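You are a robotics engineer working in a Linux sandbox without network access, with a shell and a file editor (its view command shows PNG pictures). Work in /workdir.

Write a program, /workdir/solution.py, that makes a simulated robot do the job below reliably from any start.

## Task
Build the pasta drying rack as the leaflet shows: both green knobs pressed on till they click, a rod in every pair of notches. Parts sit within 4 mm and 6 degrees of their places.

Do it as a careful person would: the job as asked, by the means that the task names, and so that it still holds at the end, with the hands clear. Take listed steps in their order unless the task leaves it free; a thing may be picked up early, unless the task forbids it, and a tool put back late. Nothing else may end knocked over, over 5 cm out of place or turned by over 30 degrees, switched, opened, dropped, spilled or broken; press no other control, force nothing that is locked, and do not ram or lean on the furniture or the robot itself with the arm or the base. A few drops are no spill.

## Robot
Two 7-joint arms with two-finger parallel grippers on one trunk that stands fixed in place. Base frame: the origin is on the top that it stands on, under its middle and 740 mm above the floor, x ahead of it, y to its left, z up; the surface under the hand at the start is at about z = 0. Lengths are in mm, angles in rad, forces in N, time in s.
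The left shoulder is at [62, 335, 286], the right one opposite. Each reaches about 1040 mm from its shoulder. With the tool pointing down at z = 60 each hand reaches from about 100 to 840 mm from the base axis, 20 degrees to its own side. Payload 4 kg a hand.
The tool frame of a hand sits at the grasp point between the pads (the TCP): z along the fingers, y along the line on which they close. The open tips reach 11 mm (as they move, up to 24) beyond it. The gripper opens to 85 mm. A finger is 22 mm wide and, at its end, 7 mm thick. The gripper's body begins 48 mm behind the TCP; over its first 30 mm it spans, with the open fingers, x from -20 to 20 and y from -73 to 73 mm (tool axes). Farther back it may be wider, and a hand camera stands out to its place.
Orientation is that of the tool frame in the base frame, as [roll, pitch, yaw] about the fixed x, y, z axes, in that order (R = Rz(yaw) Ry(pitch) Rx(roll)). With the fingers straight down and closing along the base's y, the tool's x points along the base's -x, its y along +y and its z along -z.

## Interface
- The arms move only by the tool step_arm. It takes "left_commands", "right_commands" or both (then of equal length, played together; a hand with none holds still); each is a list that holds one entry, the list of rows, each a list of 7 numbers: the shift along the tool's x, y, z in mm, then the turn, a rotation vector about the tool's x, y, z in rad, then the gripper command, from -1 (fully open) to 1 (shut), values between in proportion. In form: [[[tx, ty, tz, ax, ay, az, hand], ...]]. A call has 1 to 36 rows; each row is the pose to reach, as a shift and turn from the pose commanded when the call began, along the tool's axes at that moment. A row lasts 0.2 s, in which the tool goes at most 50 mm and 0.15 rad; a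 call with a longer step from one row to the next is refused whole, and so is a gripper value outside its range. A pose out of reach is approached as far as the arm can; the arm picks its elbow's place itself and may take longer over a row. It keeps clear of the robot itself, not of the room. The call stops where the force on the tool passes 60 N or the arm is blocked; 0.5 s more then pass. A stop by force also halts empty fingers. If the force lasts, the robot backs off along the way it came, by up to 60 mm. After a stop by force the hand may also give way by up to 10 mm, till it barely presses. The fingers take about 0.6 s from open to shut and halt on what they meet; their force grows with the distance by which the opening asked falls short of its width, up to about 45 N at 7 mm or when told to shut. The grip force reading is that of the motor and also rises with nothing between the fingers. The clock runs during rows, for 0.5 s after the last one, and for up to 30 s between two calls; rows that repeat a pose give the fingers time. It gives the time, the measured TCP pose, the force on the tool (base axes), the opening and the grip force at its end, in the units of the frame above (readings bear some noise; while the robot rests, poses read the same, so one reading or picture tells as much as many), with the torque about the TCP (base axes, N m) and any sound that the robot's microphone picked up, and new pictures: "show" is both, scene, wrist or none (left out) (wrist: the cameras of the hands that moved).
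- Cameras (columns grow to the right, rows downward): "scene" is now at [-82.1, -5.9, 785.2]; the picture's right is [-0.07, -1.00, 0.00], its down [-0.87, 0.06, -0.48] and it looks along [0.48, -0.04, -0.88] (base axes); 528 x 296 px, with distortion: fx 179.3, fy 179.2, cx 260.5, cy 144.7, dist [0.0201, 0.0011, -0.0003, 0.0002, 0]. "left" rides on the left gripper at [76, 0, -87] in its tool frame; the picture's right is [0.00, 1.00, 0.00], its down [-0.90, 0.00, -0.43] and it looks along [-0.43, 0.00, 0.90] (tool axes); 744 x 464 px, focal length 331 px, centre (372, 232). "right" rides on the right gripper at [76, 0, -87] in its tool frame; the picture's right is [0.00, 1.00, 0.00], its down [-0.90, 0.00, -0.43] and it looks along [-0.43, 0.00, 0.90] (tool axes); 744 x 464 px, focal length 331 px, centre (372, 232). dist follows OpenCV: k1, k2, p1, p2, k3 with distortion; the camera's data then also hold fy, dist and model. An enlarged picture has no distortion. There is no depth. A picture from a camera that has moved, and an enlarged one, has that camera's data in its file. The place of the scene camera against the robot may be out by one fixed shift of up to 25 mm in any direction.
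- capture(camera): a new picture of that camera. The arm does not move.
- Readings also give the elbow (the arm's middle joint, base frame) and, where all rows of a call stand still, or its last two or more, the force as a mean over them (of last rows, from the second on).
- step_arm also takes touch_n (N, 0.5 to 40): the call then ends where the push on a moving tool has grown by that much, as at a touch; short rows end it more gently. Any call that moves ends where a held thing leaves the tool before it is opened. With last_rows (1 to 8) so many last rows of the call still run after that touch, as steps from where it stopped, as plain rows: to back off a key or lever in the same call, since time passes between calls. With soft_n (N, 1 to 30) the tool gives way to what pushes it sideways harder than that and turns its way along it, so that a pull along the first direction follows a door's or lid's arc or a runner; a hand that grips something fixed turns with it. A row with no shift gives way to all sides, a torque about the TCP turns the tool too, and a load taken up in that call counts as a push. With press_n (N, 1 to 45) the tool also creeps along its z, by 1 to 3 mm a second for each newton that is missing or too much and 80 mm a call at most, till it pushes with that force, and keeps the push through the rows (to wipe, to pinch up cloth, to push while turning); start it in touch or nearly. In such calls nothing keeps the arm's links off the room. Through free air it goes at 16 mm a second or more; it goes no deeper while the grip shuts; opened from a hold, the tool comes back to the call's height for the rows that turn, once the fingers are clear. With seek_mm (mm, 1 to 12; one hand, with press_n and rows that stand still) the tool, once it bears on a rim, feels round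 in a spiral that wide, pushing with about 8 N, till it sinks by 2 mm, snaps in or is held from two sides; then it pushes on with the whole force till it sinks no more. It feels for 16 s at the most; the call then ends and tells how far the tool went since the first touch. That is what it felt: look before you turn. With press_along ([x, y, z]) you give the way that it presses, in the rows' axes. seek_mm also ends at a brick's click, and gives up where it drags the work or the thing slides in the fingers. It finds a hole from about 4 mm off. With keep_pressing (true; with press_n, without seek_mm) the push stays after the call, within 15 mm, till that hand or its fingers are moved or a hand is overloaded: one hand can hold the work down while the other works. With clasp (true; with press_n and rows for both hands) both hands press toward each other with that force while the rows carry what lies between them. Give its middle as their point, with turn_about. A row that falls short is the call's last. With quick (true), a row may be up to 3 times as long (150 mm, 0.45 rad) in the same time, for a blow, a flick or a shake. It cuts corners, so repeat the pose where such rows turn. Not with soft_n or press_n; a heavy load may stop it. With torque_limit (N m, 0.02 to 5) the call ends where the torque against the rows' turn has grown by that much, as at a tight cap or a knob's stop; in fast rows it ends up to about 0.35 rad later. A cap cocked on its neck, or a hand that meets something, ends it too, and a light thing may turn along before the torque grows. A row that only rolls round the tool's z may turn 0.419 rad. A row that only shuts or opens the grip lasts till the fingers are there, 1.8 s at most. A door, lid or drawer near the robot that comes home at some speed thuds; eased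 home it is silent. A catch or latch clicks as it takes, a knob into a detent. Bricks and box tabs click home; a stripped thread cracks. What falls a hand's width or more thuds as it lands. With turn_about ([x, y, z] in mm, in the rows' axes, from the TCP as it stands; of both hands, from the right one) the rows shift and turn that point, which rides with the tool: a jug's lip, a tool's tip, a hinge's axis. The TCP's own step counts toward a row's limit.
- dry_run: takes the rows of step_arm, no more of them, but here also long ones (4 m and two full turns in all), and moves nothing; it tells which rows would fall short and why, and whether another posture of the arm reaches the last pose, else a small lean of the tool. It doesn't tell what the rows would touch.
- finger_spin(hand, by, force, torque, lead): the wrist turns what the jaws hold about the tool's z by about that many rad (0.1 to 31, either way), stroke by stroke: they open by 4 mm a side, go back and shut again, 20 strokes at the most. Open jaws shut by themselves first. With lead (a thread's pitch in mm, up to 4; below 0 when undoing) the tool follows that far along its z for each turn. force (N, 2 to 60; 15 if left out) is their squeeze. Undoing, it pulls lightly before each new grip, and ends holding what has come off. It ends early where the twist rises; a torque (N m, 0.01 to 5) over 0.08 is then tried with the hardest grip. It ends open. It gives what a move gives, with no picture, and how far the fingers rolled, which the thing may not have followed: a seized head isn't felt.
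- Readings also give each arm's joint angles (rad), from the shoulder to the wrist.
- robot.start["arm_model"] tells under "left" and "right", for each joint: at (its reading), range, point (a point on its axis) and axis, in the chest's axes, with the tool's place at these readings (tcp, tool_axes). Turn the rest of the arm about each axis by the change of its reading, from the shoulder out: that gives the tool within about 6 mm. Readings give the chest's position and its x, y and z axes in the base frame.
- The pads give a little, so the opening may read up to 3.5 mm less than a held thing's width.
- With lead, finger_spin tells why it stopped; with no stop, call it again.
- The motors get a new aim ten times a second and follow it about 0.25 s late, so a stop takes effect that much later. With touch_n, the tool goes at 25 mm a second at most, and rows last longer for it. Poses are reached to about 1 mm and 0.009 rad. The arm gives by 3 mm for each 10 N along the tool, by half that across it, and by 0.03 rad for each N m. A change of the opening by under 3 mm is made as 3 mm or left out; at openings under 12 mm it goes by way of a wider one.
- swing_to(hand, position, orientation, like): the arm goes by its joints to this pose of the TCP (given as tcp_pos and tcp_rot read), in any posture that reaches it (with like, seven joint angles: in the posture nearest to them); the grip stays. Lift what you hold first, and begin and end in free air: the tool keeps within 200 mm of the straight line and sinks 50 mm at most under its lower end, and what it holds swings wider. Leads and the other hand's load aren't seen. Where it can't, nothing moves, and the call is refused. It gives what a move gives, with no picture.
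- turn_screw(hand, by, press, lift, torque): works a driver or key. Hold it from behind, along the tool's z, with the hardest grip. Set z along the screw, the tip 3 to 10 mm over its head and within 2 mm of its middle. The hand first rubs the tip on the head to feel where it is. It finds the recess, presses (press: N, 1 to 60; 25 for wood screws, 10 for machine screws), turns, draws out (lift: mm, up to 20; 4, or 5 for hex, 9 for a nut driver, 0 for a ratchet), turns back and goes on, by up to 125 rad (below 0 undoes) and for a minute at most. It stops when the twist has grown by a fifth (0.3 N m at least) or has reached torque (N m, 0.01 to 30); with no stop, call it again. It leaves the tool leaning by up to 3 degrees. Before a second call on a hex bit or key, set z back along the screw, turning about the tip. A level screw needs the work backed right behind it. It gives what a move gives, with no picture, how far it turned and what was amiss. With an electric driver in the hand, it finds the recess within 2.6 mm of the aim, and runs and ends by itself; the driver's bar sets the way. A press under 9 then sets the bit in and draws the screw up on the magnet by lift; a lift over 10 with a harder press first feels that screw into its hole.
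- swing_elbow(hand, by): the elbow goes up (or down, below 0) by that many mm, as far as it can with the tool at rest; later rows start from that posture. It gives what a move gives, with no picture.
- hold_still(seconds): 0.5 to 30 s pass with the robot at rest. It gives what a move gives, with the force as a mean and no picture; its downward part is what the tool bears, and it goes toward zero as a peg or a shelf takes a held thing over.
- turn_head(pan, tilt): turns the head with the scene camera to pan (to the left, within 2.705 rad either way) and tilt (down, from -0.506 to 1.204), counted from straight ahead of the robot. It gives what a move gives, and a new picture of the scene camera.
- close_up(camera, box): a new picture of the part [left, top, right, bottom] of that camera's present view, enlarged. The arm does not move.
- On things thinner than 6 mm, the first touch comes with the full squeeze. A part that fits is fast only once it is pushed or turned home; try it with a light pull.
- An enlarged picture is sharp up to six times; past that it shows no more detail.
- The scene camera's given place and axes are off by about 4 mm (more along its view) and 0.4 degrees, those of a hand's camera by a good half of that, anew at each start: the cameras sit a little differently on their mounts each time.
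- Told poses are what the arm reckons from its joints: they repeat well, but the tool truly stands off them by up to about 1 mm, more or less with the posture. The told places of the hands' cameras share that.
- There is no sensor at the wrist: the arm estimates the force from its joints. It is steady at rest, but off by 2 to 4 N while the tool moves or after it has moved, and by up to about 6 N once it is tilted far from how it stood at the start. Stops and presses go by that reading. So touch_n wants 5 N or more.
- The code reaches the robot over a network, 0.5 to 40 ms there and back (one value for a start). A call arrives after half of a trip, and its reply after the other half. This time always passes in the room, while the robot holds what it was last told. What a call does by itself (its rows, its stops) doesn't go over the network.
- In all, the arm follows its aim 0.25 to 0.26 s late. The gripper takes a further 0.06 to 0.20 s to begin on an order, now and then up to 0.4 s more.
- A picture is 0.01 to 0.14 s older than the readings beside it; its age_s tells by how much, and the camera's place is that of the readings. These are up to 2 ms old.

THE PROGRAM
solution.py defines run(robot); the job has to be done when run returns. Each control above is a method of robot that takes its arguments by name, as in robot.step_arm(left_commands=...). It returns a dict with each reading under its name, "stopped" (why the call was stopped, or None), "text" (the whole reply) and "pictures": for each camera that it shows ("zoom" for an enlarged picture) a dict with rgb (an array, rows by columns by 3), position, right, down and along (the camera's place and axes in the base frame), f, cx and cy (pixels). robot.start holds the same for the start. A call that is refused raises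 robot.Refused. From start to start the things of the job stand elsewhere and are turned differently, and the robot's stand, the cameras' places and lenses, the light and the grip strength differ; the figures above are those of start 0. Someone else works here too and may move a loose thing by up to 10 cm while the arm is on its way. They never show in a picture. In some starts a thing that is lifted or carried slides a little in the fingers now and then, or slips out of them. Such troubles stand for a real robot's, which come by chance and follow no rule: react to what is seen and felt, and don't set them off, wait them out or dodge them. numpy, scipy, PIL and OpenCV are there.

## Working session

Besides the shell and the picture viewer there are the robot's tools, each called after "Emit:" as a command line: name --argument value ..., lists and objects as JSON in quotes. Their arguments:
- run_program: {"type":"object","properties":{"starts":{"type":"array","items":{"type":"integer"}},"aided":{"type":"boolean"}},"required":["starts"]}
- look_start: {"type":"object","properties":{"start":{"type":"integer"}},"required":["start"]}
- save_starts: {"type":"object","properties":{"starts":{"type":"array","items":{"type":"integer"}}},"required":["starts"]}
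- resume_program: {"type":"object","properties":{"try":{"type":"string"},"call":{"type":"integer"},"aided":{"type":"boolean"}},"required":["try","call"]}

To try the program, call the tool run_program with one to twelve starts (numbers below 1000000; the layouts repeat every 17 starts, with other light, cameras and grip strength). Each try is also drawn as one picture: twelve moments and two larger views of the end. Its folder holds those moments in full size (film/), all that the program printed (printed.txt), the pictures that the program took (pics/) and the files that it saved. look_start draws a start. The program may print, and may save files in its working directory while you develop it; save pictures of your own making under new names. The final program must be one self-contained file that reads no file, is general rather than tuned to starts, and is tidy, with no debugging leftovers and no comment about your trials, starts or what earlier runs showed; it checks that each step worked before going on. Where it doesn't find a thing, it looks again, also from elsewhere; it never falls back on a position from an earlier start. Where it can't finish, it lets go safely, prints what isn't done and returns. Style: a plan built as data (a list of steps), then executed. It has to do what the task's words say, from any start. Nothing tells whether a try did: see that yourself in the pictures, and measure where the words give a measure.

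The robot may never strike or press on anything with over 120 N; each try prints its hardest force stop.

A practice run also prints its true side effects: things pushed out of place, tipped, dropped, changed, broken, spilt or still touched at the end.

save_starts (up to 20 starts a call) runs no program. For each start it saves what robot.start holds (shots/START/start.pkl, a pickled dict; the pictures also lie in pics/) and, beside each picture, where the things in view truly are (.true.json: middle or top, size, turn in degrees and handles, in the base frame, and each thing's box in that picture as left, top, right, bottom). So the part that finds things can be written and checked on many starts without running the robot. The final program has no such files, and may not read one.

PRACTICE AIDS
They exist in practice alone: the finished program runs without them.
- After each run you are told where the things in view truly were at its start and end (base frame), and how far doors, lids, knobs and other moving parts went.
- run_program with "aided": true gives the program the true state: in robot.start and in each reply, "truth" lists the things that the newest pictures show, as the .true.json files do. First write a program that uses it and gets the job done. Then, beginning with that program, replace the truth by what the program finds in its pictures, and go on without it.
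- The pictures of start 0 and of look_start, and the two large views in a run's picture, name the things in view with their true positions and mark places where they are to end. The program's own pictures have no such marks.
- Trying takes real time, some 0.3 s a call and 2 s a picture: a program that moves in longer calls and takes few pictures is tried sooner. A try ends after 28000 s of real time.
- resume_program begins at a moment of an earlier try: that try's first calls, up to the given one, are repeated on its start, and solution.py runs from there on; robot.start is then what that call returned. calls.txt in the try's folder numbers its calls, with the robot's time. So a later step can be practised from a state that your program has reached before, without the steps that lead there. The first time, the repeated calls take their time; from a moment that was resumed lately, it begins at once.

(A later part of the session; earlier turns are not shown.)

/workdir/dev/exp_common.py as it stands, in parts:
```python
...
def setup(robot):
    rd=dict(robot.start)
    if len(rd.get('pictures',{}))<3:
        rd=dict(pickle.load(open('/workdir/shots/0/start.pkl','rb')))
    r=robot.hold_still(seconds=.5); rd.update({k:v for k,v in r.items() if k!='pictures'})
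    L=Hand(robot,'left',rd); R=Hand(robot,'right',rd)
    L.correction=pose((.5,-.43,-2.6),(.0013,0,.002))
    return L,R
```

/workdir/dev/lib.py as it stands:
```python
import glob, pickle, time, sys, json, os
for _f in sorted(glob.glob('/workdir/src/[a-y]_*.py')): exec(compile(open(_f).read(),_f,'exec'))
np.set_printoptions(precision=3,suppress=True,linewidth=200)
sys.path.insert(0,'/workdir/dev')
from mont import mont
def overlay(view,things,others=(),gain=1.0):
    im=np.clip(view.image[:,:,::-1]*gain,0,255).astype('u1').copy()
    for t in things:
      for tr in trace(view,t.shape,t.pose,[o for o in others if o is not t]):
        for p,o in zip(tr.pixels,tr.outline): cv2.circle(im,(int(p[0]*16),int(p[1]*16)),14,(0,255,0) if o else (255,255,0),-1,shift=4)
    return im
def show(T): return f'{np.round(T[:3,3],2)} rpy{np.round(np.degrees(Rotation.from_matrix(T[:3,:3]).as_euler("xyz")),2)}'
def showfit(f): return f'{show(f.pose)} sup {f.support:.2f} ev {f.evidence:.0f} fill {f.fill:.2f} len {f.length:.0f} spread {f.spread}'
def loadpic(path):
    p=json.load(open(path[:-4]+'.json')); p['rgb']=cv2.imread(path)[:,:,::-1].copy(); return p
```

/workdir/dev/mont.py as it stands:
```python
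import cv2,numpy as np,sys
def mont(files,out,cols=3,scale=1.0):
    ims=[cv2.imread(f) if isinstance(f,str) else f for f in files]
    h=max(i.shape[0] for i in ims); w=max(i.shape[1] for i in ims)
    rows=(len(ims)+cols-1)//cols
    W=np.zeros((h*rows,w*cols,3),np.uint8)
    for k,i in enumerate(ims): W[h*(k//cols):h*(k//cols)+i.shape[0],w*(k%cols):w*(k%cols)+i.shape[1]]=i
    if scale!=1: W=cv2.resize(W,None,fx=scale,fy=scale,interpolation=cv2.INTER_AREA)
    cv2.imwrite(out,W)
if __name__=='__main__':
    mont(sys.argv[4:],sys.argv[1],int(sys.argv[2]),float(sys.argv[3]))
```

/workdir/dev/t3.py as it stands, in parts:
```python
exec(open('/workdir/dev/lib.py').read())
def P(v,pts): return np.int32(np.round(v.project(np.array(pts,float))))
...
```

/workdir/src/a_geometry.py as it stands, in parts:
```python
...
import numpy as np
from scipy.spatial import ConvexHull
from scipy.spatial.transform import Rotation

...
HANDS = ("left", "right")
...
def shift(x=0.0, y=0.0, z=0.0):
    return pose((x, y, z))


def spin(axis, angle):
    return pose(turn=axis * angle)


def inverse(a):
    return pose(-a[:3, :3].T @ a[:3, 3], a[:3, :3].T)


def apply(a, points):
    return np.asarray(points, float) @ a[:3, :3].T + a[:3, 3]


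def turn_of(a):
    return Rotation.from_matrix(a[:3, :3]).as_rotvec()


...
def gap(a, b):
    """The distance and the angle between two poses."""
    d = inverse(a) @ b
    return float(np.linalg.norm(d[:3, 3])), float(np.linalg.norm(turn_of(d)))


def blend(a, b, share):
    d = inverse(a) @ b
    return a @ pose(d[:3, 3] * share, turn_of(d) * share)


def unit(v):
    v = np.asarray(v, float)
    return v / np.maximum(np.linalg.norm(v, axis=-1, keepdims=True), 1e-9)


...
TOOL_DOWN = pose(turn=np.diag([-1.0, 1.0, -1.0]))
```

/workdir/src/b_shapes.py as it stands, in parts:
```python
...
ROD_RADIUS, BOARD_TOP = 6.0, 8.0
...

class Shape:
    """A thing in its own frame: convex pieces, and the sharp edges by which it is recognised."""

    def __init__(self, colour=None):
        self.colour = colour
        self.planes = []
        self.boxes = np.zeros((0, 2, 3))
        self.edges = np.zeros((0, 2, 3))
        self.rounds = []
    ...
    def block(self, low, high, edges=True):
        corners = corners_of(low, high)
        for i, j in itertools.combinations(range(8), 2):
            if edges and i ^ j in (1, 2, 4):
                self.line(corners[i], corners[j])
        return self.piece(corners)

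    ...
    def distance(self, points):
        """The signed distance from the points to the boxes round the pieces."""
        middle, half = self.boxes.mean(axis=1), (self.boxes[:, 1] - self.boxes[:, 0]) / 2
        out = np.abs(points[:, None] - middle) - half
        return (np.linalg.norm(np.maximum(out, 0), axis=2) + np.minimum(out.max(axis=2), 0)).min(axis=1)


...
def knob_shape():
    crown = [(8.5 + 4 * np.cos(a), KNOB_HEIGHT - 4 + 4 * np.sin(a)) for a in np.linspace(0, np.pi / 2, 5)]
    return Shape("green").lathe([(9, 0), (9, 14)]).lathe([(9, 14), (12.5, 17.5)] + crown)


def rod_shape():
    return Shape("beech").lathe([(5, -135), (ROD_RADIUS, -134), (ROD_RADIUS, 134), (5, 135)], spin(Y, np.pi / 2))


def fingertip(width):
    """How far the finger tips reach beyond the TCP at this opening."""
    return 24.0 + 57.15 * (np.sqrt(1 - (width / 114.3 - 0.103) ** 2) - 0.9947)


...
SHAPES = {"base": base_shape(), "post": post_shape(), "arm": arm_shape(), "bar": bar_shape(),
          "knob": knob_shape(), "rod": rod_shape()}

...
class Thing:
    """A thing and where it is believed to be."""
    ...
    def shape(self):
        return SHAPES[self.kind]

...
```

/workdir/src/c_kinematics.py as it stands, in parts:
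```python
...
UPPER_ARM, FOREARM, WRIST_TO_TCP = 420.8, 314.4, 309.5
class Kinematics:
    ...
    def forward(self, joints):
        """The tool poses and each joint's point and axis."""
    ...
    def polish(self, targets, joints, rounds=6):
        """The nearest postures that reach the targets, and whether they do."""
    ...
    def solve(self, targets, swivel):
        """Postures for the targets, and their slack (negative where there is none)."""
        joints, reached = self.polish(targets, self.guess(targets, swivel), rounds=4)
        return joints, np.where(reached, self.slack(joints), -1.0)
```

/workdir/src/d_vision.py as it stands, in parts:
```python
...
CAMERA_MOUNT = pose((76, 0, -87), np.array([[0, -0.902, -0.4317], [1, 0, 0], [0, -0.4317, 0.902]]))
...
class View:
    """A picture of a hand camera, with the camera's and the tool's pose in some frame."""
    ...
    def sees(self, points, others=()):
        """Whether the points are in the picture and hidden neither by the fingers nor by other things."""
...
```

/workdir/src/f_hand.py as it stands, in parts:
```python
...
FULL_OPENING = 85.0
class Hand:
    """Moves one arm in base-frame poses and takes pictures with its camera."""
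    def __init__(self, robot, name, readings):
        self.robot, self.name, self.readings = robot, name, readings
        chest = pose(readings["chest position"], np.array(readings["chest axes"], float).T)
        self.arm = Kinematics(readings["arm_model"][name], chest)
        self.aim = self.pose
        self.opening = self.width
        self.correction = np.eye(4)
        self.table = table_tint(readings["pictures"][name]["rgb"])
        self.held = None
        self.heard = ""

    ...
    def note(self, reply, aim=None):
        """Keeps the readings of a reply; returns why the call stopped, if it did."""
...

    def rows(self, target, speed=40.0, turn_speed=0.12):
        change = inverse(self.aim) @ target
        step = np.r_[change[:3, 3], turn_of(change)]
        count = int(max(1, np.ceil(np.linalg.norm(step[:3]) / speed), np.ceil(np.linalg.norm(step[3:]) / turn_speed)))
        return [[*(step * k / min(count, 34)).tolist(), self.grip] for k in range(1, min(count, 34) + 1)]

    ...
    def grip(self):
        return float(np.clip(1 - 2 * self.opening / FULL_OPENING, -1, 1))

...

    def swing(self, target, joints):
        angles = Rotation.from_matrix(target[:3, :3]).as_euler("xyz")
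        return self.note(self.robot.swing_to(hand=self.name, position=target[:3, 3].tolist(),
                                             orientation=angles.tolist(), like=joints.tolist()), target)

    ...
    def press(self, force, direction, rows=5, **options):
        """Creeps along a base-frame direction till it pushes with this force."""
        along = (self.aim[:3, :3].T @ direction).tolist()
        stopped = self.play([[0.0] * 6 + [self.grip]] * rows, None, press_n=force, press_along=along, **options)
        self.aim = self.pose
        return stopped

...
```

View /workdir/pics/m.png

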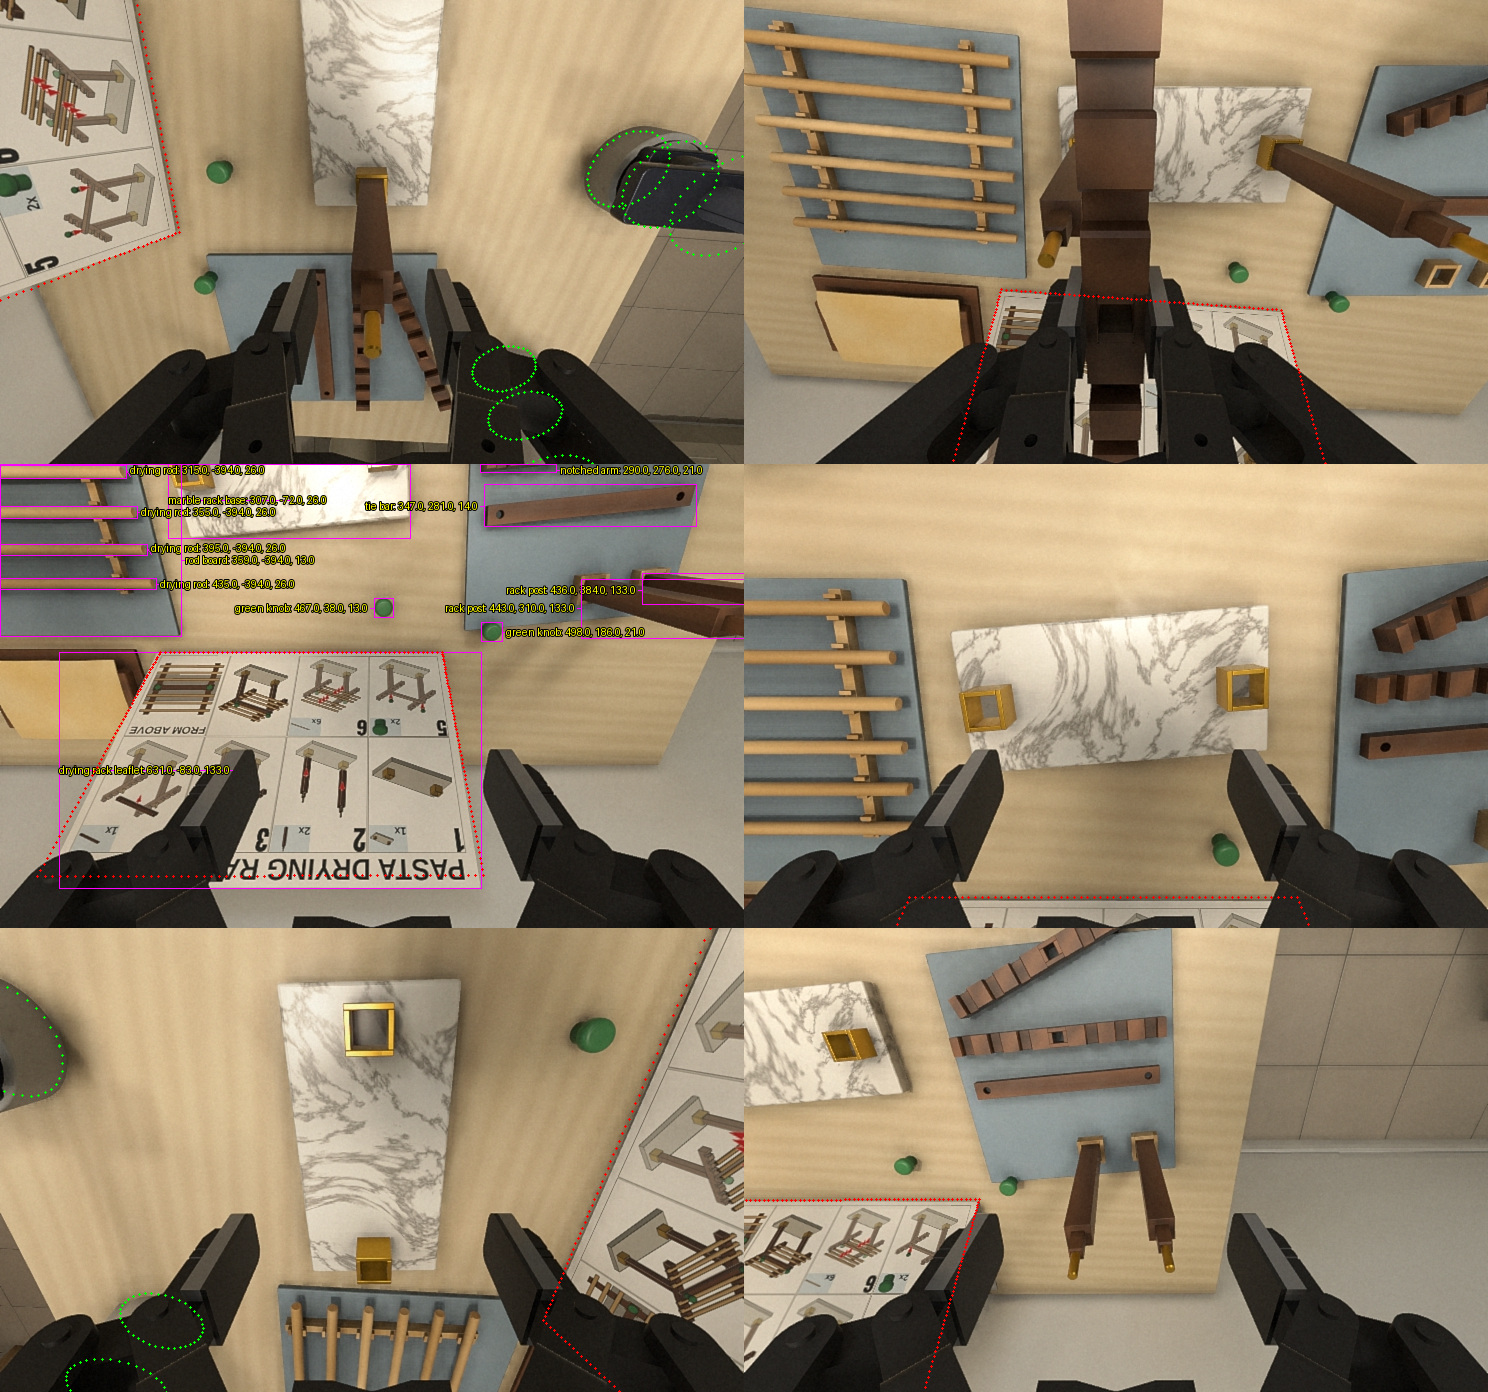

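```bash
cd /workdir; python3 - <<'E'
s=open('src/a_geometry.py').read()
s=s.replace("from scipy.spatial import ConvexHull\n","from scipy.sparse.csgraph import dijkstra\nfrom scipy.spatial import ConvexHull\nfrom scipy.spatial.distance import cdist\n")
s+='''

def tool_down(position, heading, lean=0.0):
    """The tool pointing down, its camera toward the heading, the fingers leaning toward the camera's side."""
    return shift(*position) @ spin(Z, heading + np.pi) @ TOOL_DOWN @ spin(Y, lean)


class Trouble(Exception):
    """Something did not go as planned."""
'''
open('src/a_geometry.py','w').write(s)

s=open('src/b_shapes.py').read()
s=s.replace('''        middle, half = self.boxes.mean(axis=1), (self.boxes[:, 1] - self.boxes[:, 0]) / 2
        out = np.abs(points[:, None] - middle) - half
        return (np.linalg.norm(np.maximum(out, 0), axis=2) + np.minimum(out.max(axis=2), 0)).min(axis=1)
''','''        distance = box_distance(points, *self.bounds)
        near = np.flatnonzero(distance < 90)
        if len(self.boxes) > 1 and len(near):
            distance[near] = np.min([box_distance(points[near], *box) for box in self.boxes], axis=0)
        return distance
''')
s=s.replace('''class Shape:''','''def box_distance(points, low, high):
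    x, y, z = (np.abs(points - (low + high) / 2) - (high - low) / 2).T
    outside = np.sqrt(np.maximum(x, 0) ** 2 + np.maximum(y, 0) ** 2 + np.maximum(z, 0) ** 2)
    return outside + np.minimum(np.maximum(np.maximum(x, y), z), 0)


class Shape:''')
s=s.replace('''          "knob": knob_shape(), "rod": rod_shape()}''','''          "knob": knob_shape(), "rod": rod_shape(),
          "leaflet": Shape("marble").block((-210, 0, -2), (210, 305, 0)),
          "holder": Shape().block((-19, -19, 0), (19, 19, 18)),
          "unseen": Shape().block((170, -1000, 0), (1000, 1000, 275)),
          "wall": Shape().block((690, -1500, 0), (1500, 1500, 1500))}''')
open('src/b_shapes.py','w').write(s)
E
cat > src/g_motion.py <<'E'
# ----------------------------------------------------------------------------
# Moving without touching anything
# ----------------------------------------------------------------------------

TRAVEL_MARGIN = 25.0
SWIVELS = np.array([0.0, -0.45, 0.45])
TRUNK = np.r_[np.linspace((0, 0, 0, 48), (0, 0, 180, 48), 7), np.linspace((-15, 0, 220, 48), (-82, 0, 785, 70), 10)]


def hand_spheres(width):
    """Spheres (x, y, z, radius) round the fingers, the gripper, its camera and the wrist, in the tool frame."""
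    half, tip = width / 2, fingertip(width)
    finger = np.concatenate(
        [np.linspace((x, half + 3.5, tip - 3.5, 3.5), (x, half + 3.5, tip - 35, 3.5), 5) for x in (-7.5, 0, 7.5)]
        + [np.linspace((x, half + 9.5, tip - 11, 5), (x, half + 9.5, tip - 41, 5), 4) for x in (-3.5, 3.5)]
        + [np.linspace((x, half + 20, tip - 51, 14), (x, 58, -76, 16), 4) for x in (-4, 4)]
        + [[(x, half + y, tip, 0) for x in (-11, 11) for y in (0, 7)], [(0, 14, -68, 21), (0, 34, -78, 22)]])
    body = np.concatenate([np.linspace((0, 0, -110, 42), (0, 0, -275, 48), 6), [(0, 0, -WRIST_TO_TCP, 60)],
                           [(-40, 0, -96, 21), (-40, 0, -112, 21), (58, 0, -104, 19), (76, 0, -99, 20), (88, 0, -101, 20)],
                           np.linspace((56, -28, -151, 26), (56, 28, -151, 26), 3)])
    return np.r_[finger, finger * [1, -1, 1, 1], body]


def part_spheres(shape):
    """Spheres along the longest axis of a part."""
    low, high = shape.bounds
    half = (high - low) / 2
    radius = np.linalg.norm(np.sort(half)[:2])
    along = np.eye(3)[half.argmax()] * max(half.max() - 0.6 * radius, 0)
    count = int(half.max() / 7) + 1
    return np.c_[np.linspace(low + half - along, low + half + along, count), np.full(count, radius)]


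def carried(tools, spheres):
    """The spheres, given in the tool frame, at each of the tool poses."""
    centres = spheres[:, :3] @ tools[:, :3, :3].transpose(0, 2, 1) + tools[:, None, :3, 3]
    return np.concatenate([centres, np.broadcast_to(spheres[:, 3:], (*centres.shape[:2], 1))], axis=2)


def link_spheres(points):
    """Spheres round the upper arm and the forearm, from each posture's joint points."""
    shoulder, elbow, wrist = (np.c_[points[:, j], np.full(len(points), r)] for j, r in ((1, 60), (3, 58), (5, 50)))
    return np.stack([*np.linspace(shoulder, elbow, 7)[2:], *np.linspace(elbow, wrist, 6)[1:-1]], axis=1)


def stand_spheres(hand):
    """Spheres round the fixed stand of an arm and its shoulder."""
    x, y, z = hand.arm.shoulder
    return np.r_[np.linspace((x, y, 0, 54), (x, y, z - 90, 54), 7), [(x, y, z - 15, 82)]]


def clearance(spheres, things, balls=None):
    """For each set of spheres, its least distance from the things and from other spheres."""
    centres = spheres[..., :3].reshape(-1, 3)
    least = np.full(len(centres), np.inf)
    for thing in things:
        least = np.minimum(least, thing.shape.distance(apply(inverse(thing.pose), centres)))
    if balls is not None:
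        least = np.minimum(least, (cdist(centres, balls[:, :3]) - balls[:, 3]).min(axis=1))
    return (least.reshape(spheres.shape[:-1]) - spheres[..., 3]).min(axis=-1)


def lowest(spheres):
    return (spheres[..., 2] - spheres[..., 3]).min(axis=-1)


class Arms:
    """Both arms among the things on the table."""

    def __init__(self, robot):
        readings = dict(robot.start)
        self.hands = [Hand(robot, name, readings) for name in HANDS]
        self.things = [Thing("unseen", np.eye(4)), Thing("wall", np.eye(4))]
        self.stands = np.concatenate([TRUNK] + [stand_spheres(hand) for hand in self.hands])
        self.random = np.random.default_rng(0)

    def other(self, hand):
        return self.hands[hand is self.hands[0]]

    def obstacles(self, *ignored):
        return [thing for thing in self.things if thing not in ignored]

    def load(self, hand):
        """Spheres round the hand and what it holds, in the tool frame."""
        spheres = hand_spheres(hand.width if hand.held else hand.opening)
        return np.r_[spheres, carried(hand.grip[None], part_spheres(hand.held.shape))[0]] if hand.held else spheres

    def room(self, hand, joints):
        """How far the arm and its load are, in each posture, from the table, the things and the rest of the robot."""
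        other, things = self.other(hand), self.obstacles(hand.held)
        tools, points, _ = other.arm.forward(other.joints[None])
        rest = np.r_[link_spheres(points)[0], carried(tools, self.load(other)[-16:])[0], carried(tools, np.array([[0, 0, -40, 80]]))[0]]
        tools, points, _ = hand.arm.forward(joints)
        load = carried(tools, self.load(hand))
        return np.min([clearance(load, things, np.r_[rest, self.stands]), lowest(load) - BOARD_TOP,
                       clearance(link_spheres(points), things, np.r_[rest, TRUNK, stand_spheres(other)])], axis=0)

    def postures(self, hand, paths):
        """For each short path of tool poses: the best posture at its start, and a cost (infinite without one)."""
        count, length = paths.shape[:2]
        paths, swivels = np.repeat(paths, len(SWIVELS), axis=0), np.tile(SWIVELS, count)
        first, slack = hand.arm.solve(paths[:, 0], swivels)
        joints = first.copy()
        for k in range(length):
            alive = np.flatnonzero(slack > 0.06)
            if len(alive):
                joints[alive], reached = hand.arm.polish(paths[alive, k], joints[alive], rounds=4)
                links = link_spheres(hand.arm.forward(joints[alive])[1])
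                free = clearance(links, self.obstacles(hand.held), np.r_[TRUNK, stand_spheres(self.other(hand))]) > 20
                slack[alive] = np.where(reached & free, np.minimum(slack[alive], hand.arm.slack(joints[alive])), -1)
        cost = np.where(slack > 0.06, 8 * np.maximum(0.35 - slack, 0) + 1.5 * np.abs(swivels), np.inf).reshape(count, -1)
        best = cost.argmin(axis=1)
        return first.reshape(count, -1, 7)[np.arange(count), best], cost.min(axis=1)

    def between(self, hand, start, end, speed, turn_speed):
        """Postures on the line between two postures, so many mm and rad of the tool apart at most."""
        tools = hand.arm.forward(np.linspace(start, end, 9))[0]
        steps = np.array([gap(a, b) for a, b in zip(tools, tools[1:])]) / [speed, turn_speed]
        return np.linspace(start, end, int(8 * steps.max()) + 2)

    def detours(self, hand, ends):
        """Free postures above the two ends and scattered round the way between them."""
        lifts = [(share, (0, 0, height)) for share in (0, 1) for height in (50, 110, 170, 230, 290, 350)]
        scattered = zip(self.random.uniform(-0.3, 1.3, 200).clip(0, 1), self.random.uniform((-170, -170, 0), (170, 170, 330), (200, 3)))
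        shares, moves = (np.array(column) for column in zip(*lifts, *scattered))
        joints = ends[0] + shares[:, None] * (ends[1] - ends[0])
        tools = hand.arm.forward(joints)[0]
        tools[:, :3, 3] += moves
        tools[-100:, :3, :3] = Rotation.from_rotvec(self.random.normal(0, 0.2, (100, 3))).as_matrix() @ tools[-100:, :3, :3]
        joints, reached = hand.arm.polish(tools, joints)
        joints = joints[reached & (hand.arm.slack(joints) > 0.08) & (tools[:, 2, 3] < 620)]
        return joints[self.room(hand, joints) > TRAVEL_MARGIN] if len(joints) else joints

    def route(self, hand, goal):
        """Postures that lead from the present one to the goal, clear of everything; None if none are found."""
        ends = np.array([hand.joints, goal])
        end_points, end_room = hand.arm.forward(ends)[0][:, :3, 3], self.room(hand, ends)
        allowed = np.minimum(0.7 * end_room, end_room - 3)

        def free(start, end):
            joints = self.between(hand, start, end, 15, 0.07)
            travelled = cdist(hand.arm.forward(joints)[0][:, :3, 3], end_points)
            wanted = np.minimum((allowed + 0.15 * np.maximum(travelled - 15, 0)).min(axis=1), TRAVEL_MARGIN)
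            return (self.room(hand, joints) >= wanted).all()

        if free(*ends):
            return ends
        nodes = np.r_[ends, self.detours(hand, ends)]
        points = hand.arm.forward(nodes)[0][:, :3, 3]
        cost, cleared = cdist(points, points) / 200 + cdist(nodes, nodes) + 0.8, set()
        for _ in range(250):
            previous = dijkstra(cost, indices=1, return_predecessors=True)[1]
            if previous[0] < 0:
                return None
            path = [0]
            while path[-1] != 1:
                path.append(previous[path[-1]])
            for a, b in zip(path, path[1:]):
                if (a, b) not in cleared and not free(nodes[a], nodes[b]):
                    cost[a, b] = cost[b, a] = 0
                    break
                cleared.add((a, b))
            else:
                return nodes[path]
        return None

    def travel(self, hand, target, joints=None):
        """Takes the tool to the target through free air."""
        if joints is None:
            (joints,), (cost,) = self.postures(hand, target[None, None])
            if not np.isfinite(cost):
                raise Trouble("a pose is out of reach")
        route = self.route(hand, joints)
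        if route is None:
            raise Trouble("there is no free way")
        for start, end in zip(route, route[1:]):
            tools = hand.arm.forward(self.between(hand, start, end, 40, 0.125))[0]
            if end is route[-1] or np.array_equal(end, route[-1]):
                tools[-1] = target
            stopped = hand.follow(tools[1:])
            DEBUG(hand, start, end, tools[-1], stopped)
            if stopped:
                raise Trouble("a move was stopped")
            if not hand.is_at(tools[-1]) or np.abs(hand.joints - end).max() > 1.2:
                hand.swing(tools[-1], end)
                DEBUG(hand, start, end, tools[-1], 'swung')

    def park(self, hand):
        spot = tool_down((130, 670 * hand.side, 400), 0.6 * hand.side)
        if not hand.is_at(spot):
            self.travel(hand, spot)
E
python3 - <<'E'
s=open('/workdir/src/f_hand.py').read()
a=s.index("    def rows(self"); b=s.index("    def swing(self")
s=s[:a]+'''    def is_at(self, target):
        distance, angle = gap(target, self.pose)
        return distance < 4 and angle < 0.03

    def row(self, target):
        change = inverse(self.aim) @ target
        return [*change[:3, 3].tolist(), *turn_of(change).tolist(), 1 - 2 * self.opening / FULL_OPENING]

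    def play(self, rows, aim, **options):
        return self.note(self.robot.step_arm(**{self.name + "_commands": [rows]}, **options), aim)

    def follow(self, poses, **options):
        """Moves through the poses, a row for each; returns why it stopped, if it did."""
        poses = list(poses)
        while poses:
            rows, last = [], self.aim
            while poses and len(rows) < 34 and gap(self.aim, last)[1] < 2.6:
                distance, angle = gap(last, poses[0])
                share = 1 / max(distance / 48, angle / 0.145, 1)
                last = poses.pop(0) if share == 1 else blend(last, poses[0], share)
                rows.append(self.row(last))
            stopped = self.play(rows, last, **options)
            if stopped or not self.is_at(last):
                return stopped
        return None

    def go(self, target, speed=40.0, rest=0, **options):
        """A straight move, at speed mm a row; returns why it stopped, if it did."""
        distance, angle = gap(self.aim, target)
        count = int(max(distance / speed, angle / 0.12)) + 1
        return self.follow([blend(self.aim, target, k / count) for k in range(1, count + 1)] + [target] * rest, **options)

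'''+s[b:]
s=s.replace("self.play([[0.0] * 6 + [self.grip]] * rows,","self.play([self.row(self.aim)] * rows,")
s=s.replace("        self.held = None\n","        self.held, self.grip = None, None\n")
s=s.replace("        self.aim = self.pose\n        self.opening = self.width\n","        self.side = np.sign(self.arm.shoulder[1])\n        self.aim = self.pose\n        self.opening = min(self.width, FULL_OPENING)\n")
open('/workdir/src/f_hand.py','w').write(s)
E
cat > dev/t4.py <<'E'
exec(open('/workdir/dev/lib.py').read())
class FR: pass
r=FR(); r.start=pickle.load(open('/workdir/shots/0/start.pkl','rb'))
A=Arms(r)
V=[(300,560,380,1.57,0),(410,350,370,1.57,0),(400,330,380,0,0),(250,130,380,1.0,0),(400,90,370,-1.57,0)]
xs,ys=np.meshgrid(np.arange(-40,620,5.),np.arange(750,-750,-5.),indexing='ij'); pts=np.c_[xs.ravel(),ys.ravel(),xs.ravel()*0+14]
cnt=np.zeros(len(pts)); ims=[]
for h in A.hands:
    for x,y,z,hd,ln in V:
        T=tool_down((x,y*h.side,z),hd*h.side,ln)
        q,c=A.postures(h,T[None,None]); print(h.name,(x,y,z,hd),q[0],c,A.room(h,q))
        C=T@CAMERA_MOUNT
        v=View(dict(right=C[:3,0],down=C[:3,1],along=C[:3,2],position=C[:3,3],f=331,cx=372,cy=232,rgb=np.zeros((464,744,3))),24,np.zeros(3))
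        s=v.sees(pts)
        d=unit(pts-C[:3,3])
        for b in A.stands:
            t=(b[:3]-C[:3,3]); al=d@t; s&=~((t@t-al**2<b[3]**2)&(al>0))
        cnt+=s
im=cv2.applyColorMap(np.uint8(cnt.reshape(xs.shape)[::-1]*42),cv2.COLORMAP_JET); im=cv2.resize(im,None,fx=4,fy=4,interpolation=0)
for x in range(0,700,100):
    for y in range(-700,800,100):
        p=(int((750-y)/5*4),int((620-x)/5*4)); cv2.putText(im,str(int(cnt.reshape(xs.shape)[min((x+40)//5,131),(750-y)//5])),p,0,.5,(255,255,255),1)
cv2.imwrite('/workdir/pics/m.png',im)
E
python3 dev/t4.py
```

```text
left (300, 560, 380, 1.57) [-0.765  0.045  0.002  1.579 -0.     1.518 -0.802] [0.] [93.966]
left (410, 350, 370, 1.57) [-0.059  0.09   0.002  1.562 -0.     1.49  -1.509] [0.] [83.966]
left (400, 330, 380, 0) [-0.002  0.063  0.002  1.559 -0.     1.519  0.004] [0.] [93.966]
left (250, 130, 380, 1.0) [ 0.809 -0.09   0.003  1.71   0.     1.522 -1.806] [0.] [93.966]
left (400, 90, 370, -1.57) [ 0.612  0.246  0.001  1.37  -0.     1.525  0.959] [0.] [83.966]
right (300, 560, 380, 1.57) [-0.767  0.044  0.002  1.58  -0.     1.518 -0.802] [0.] [93.966]
right (410, 350, 370, 1.57) [-0.06   0.089  0.002  1.563 -0.     1.49  -1.509] [0.] [83.966]
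right (400, 330, 380, 0) [-0.003  0.062  0.002  1.561 -0.     1.519  0.004] [0.] [93.966]
right (250, 130, 380, 1.0) [ 0.809 -0.091  0.003  1.71   0.     1.522 -1.806] [0.] [93.966]
right (400, 90, 370, -1.57) [ 0.611  0.245  0.001  1.372 -0.     1.525  0.959] [0.] [-21.674]
```

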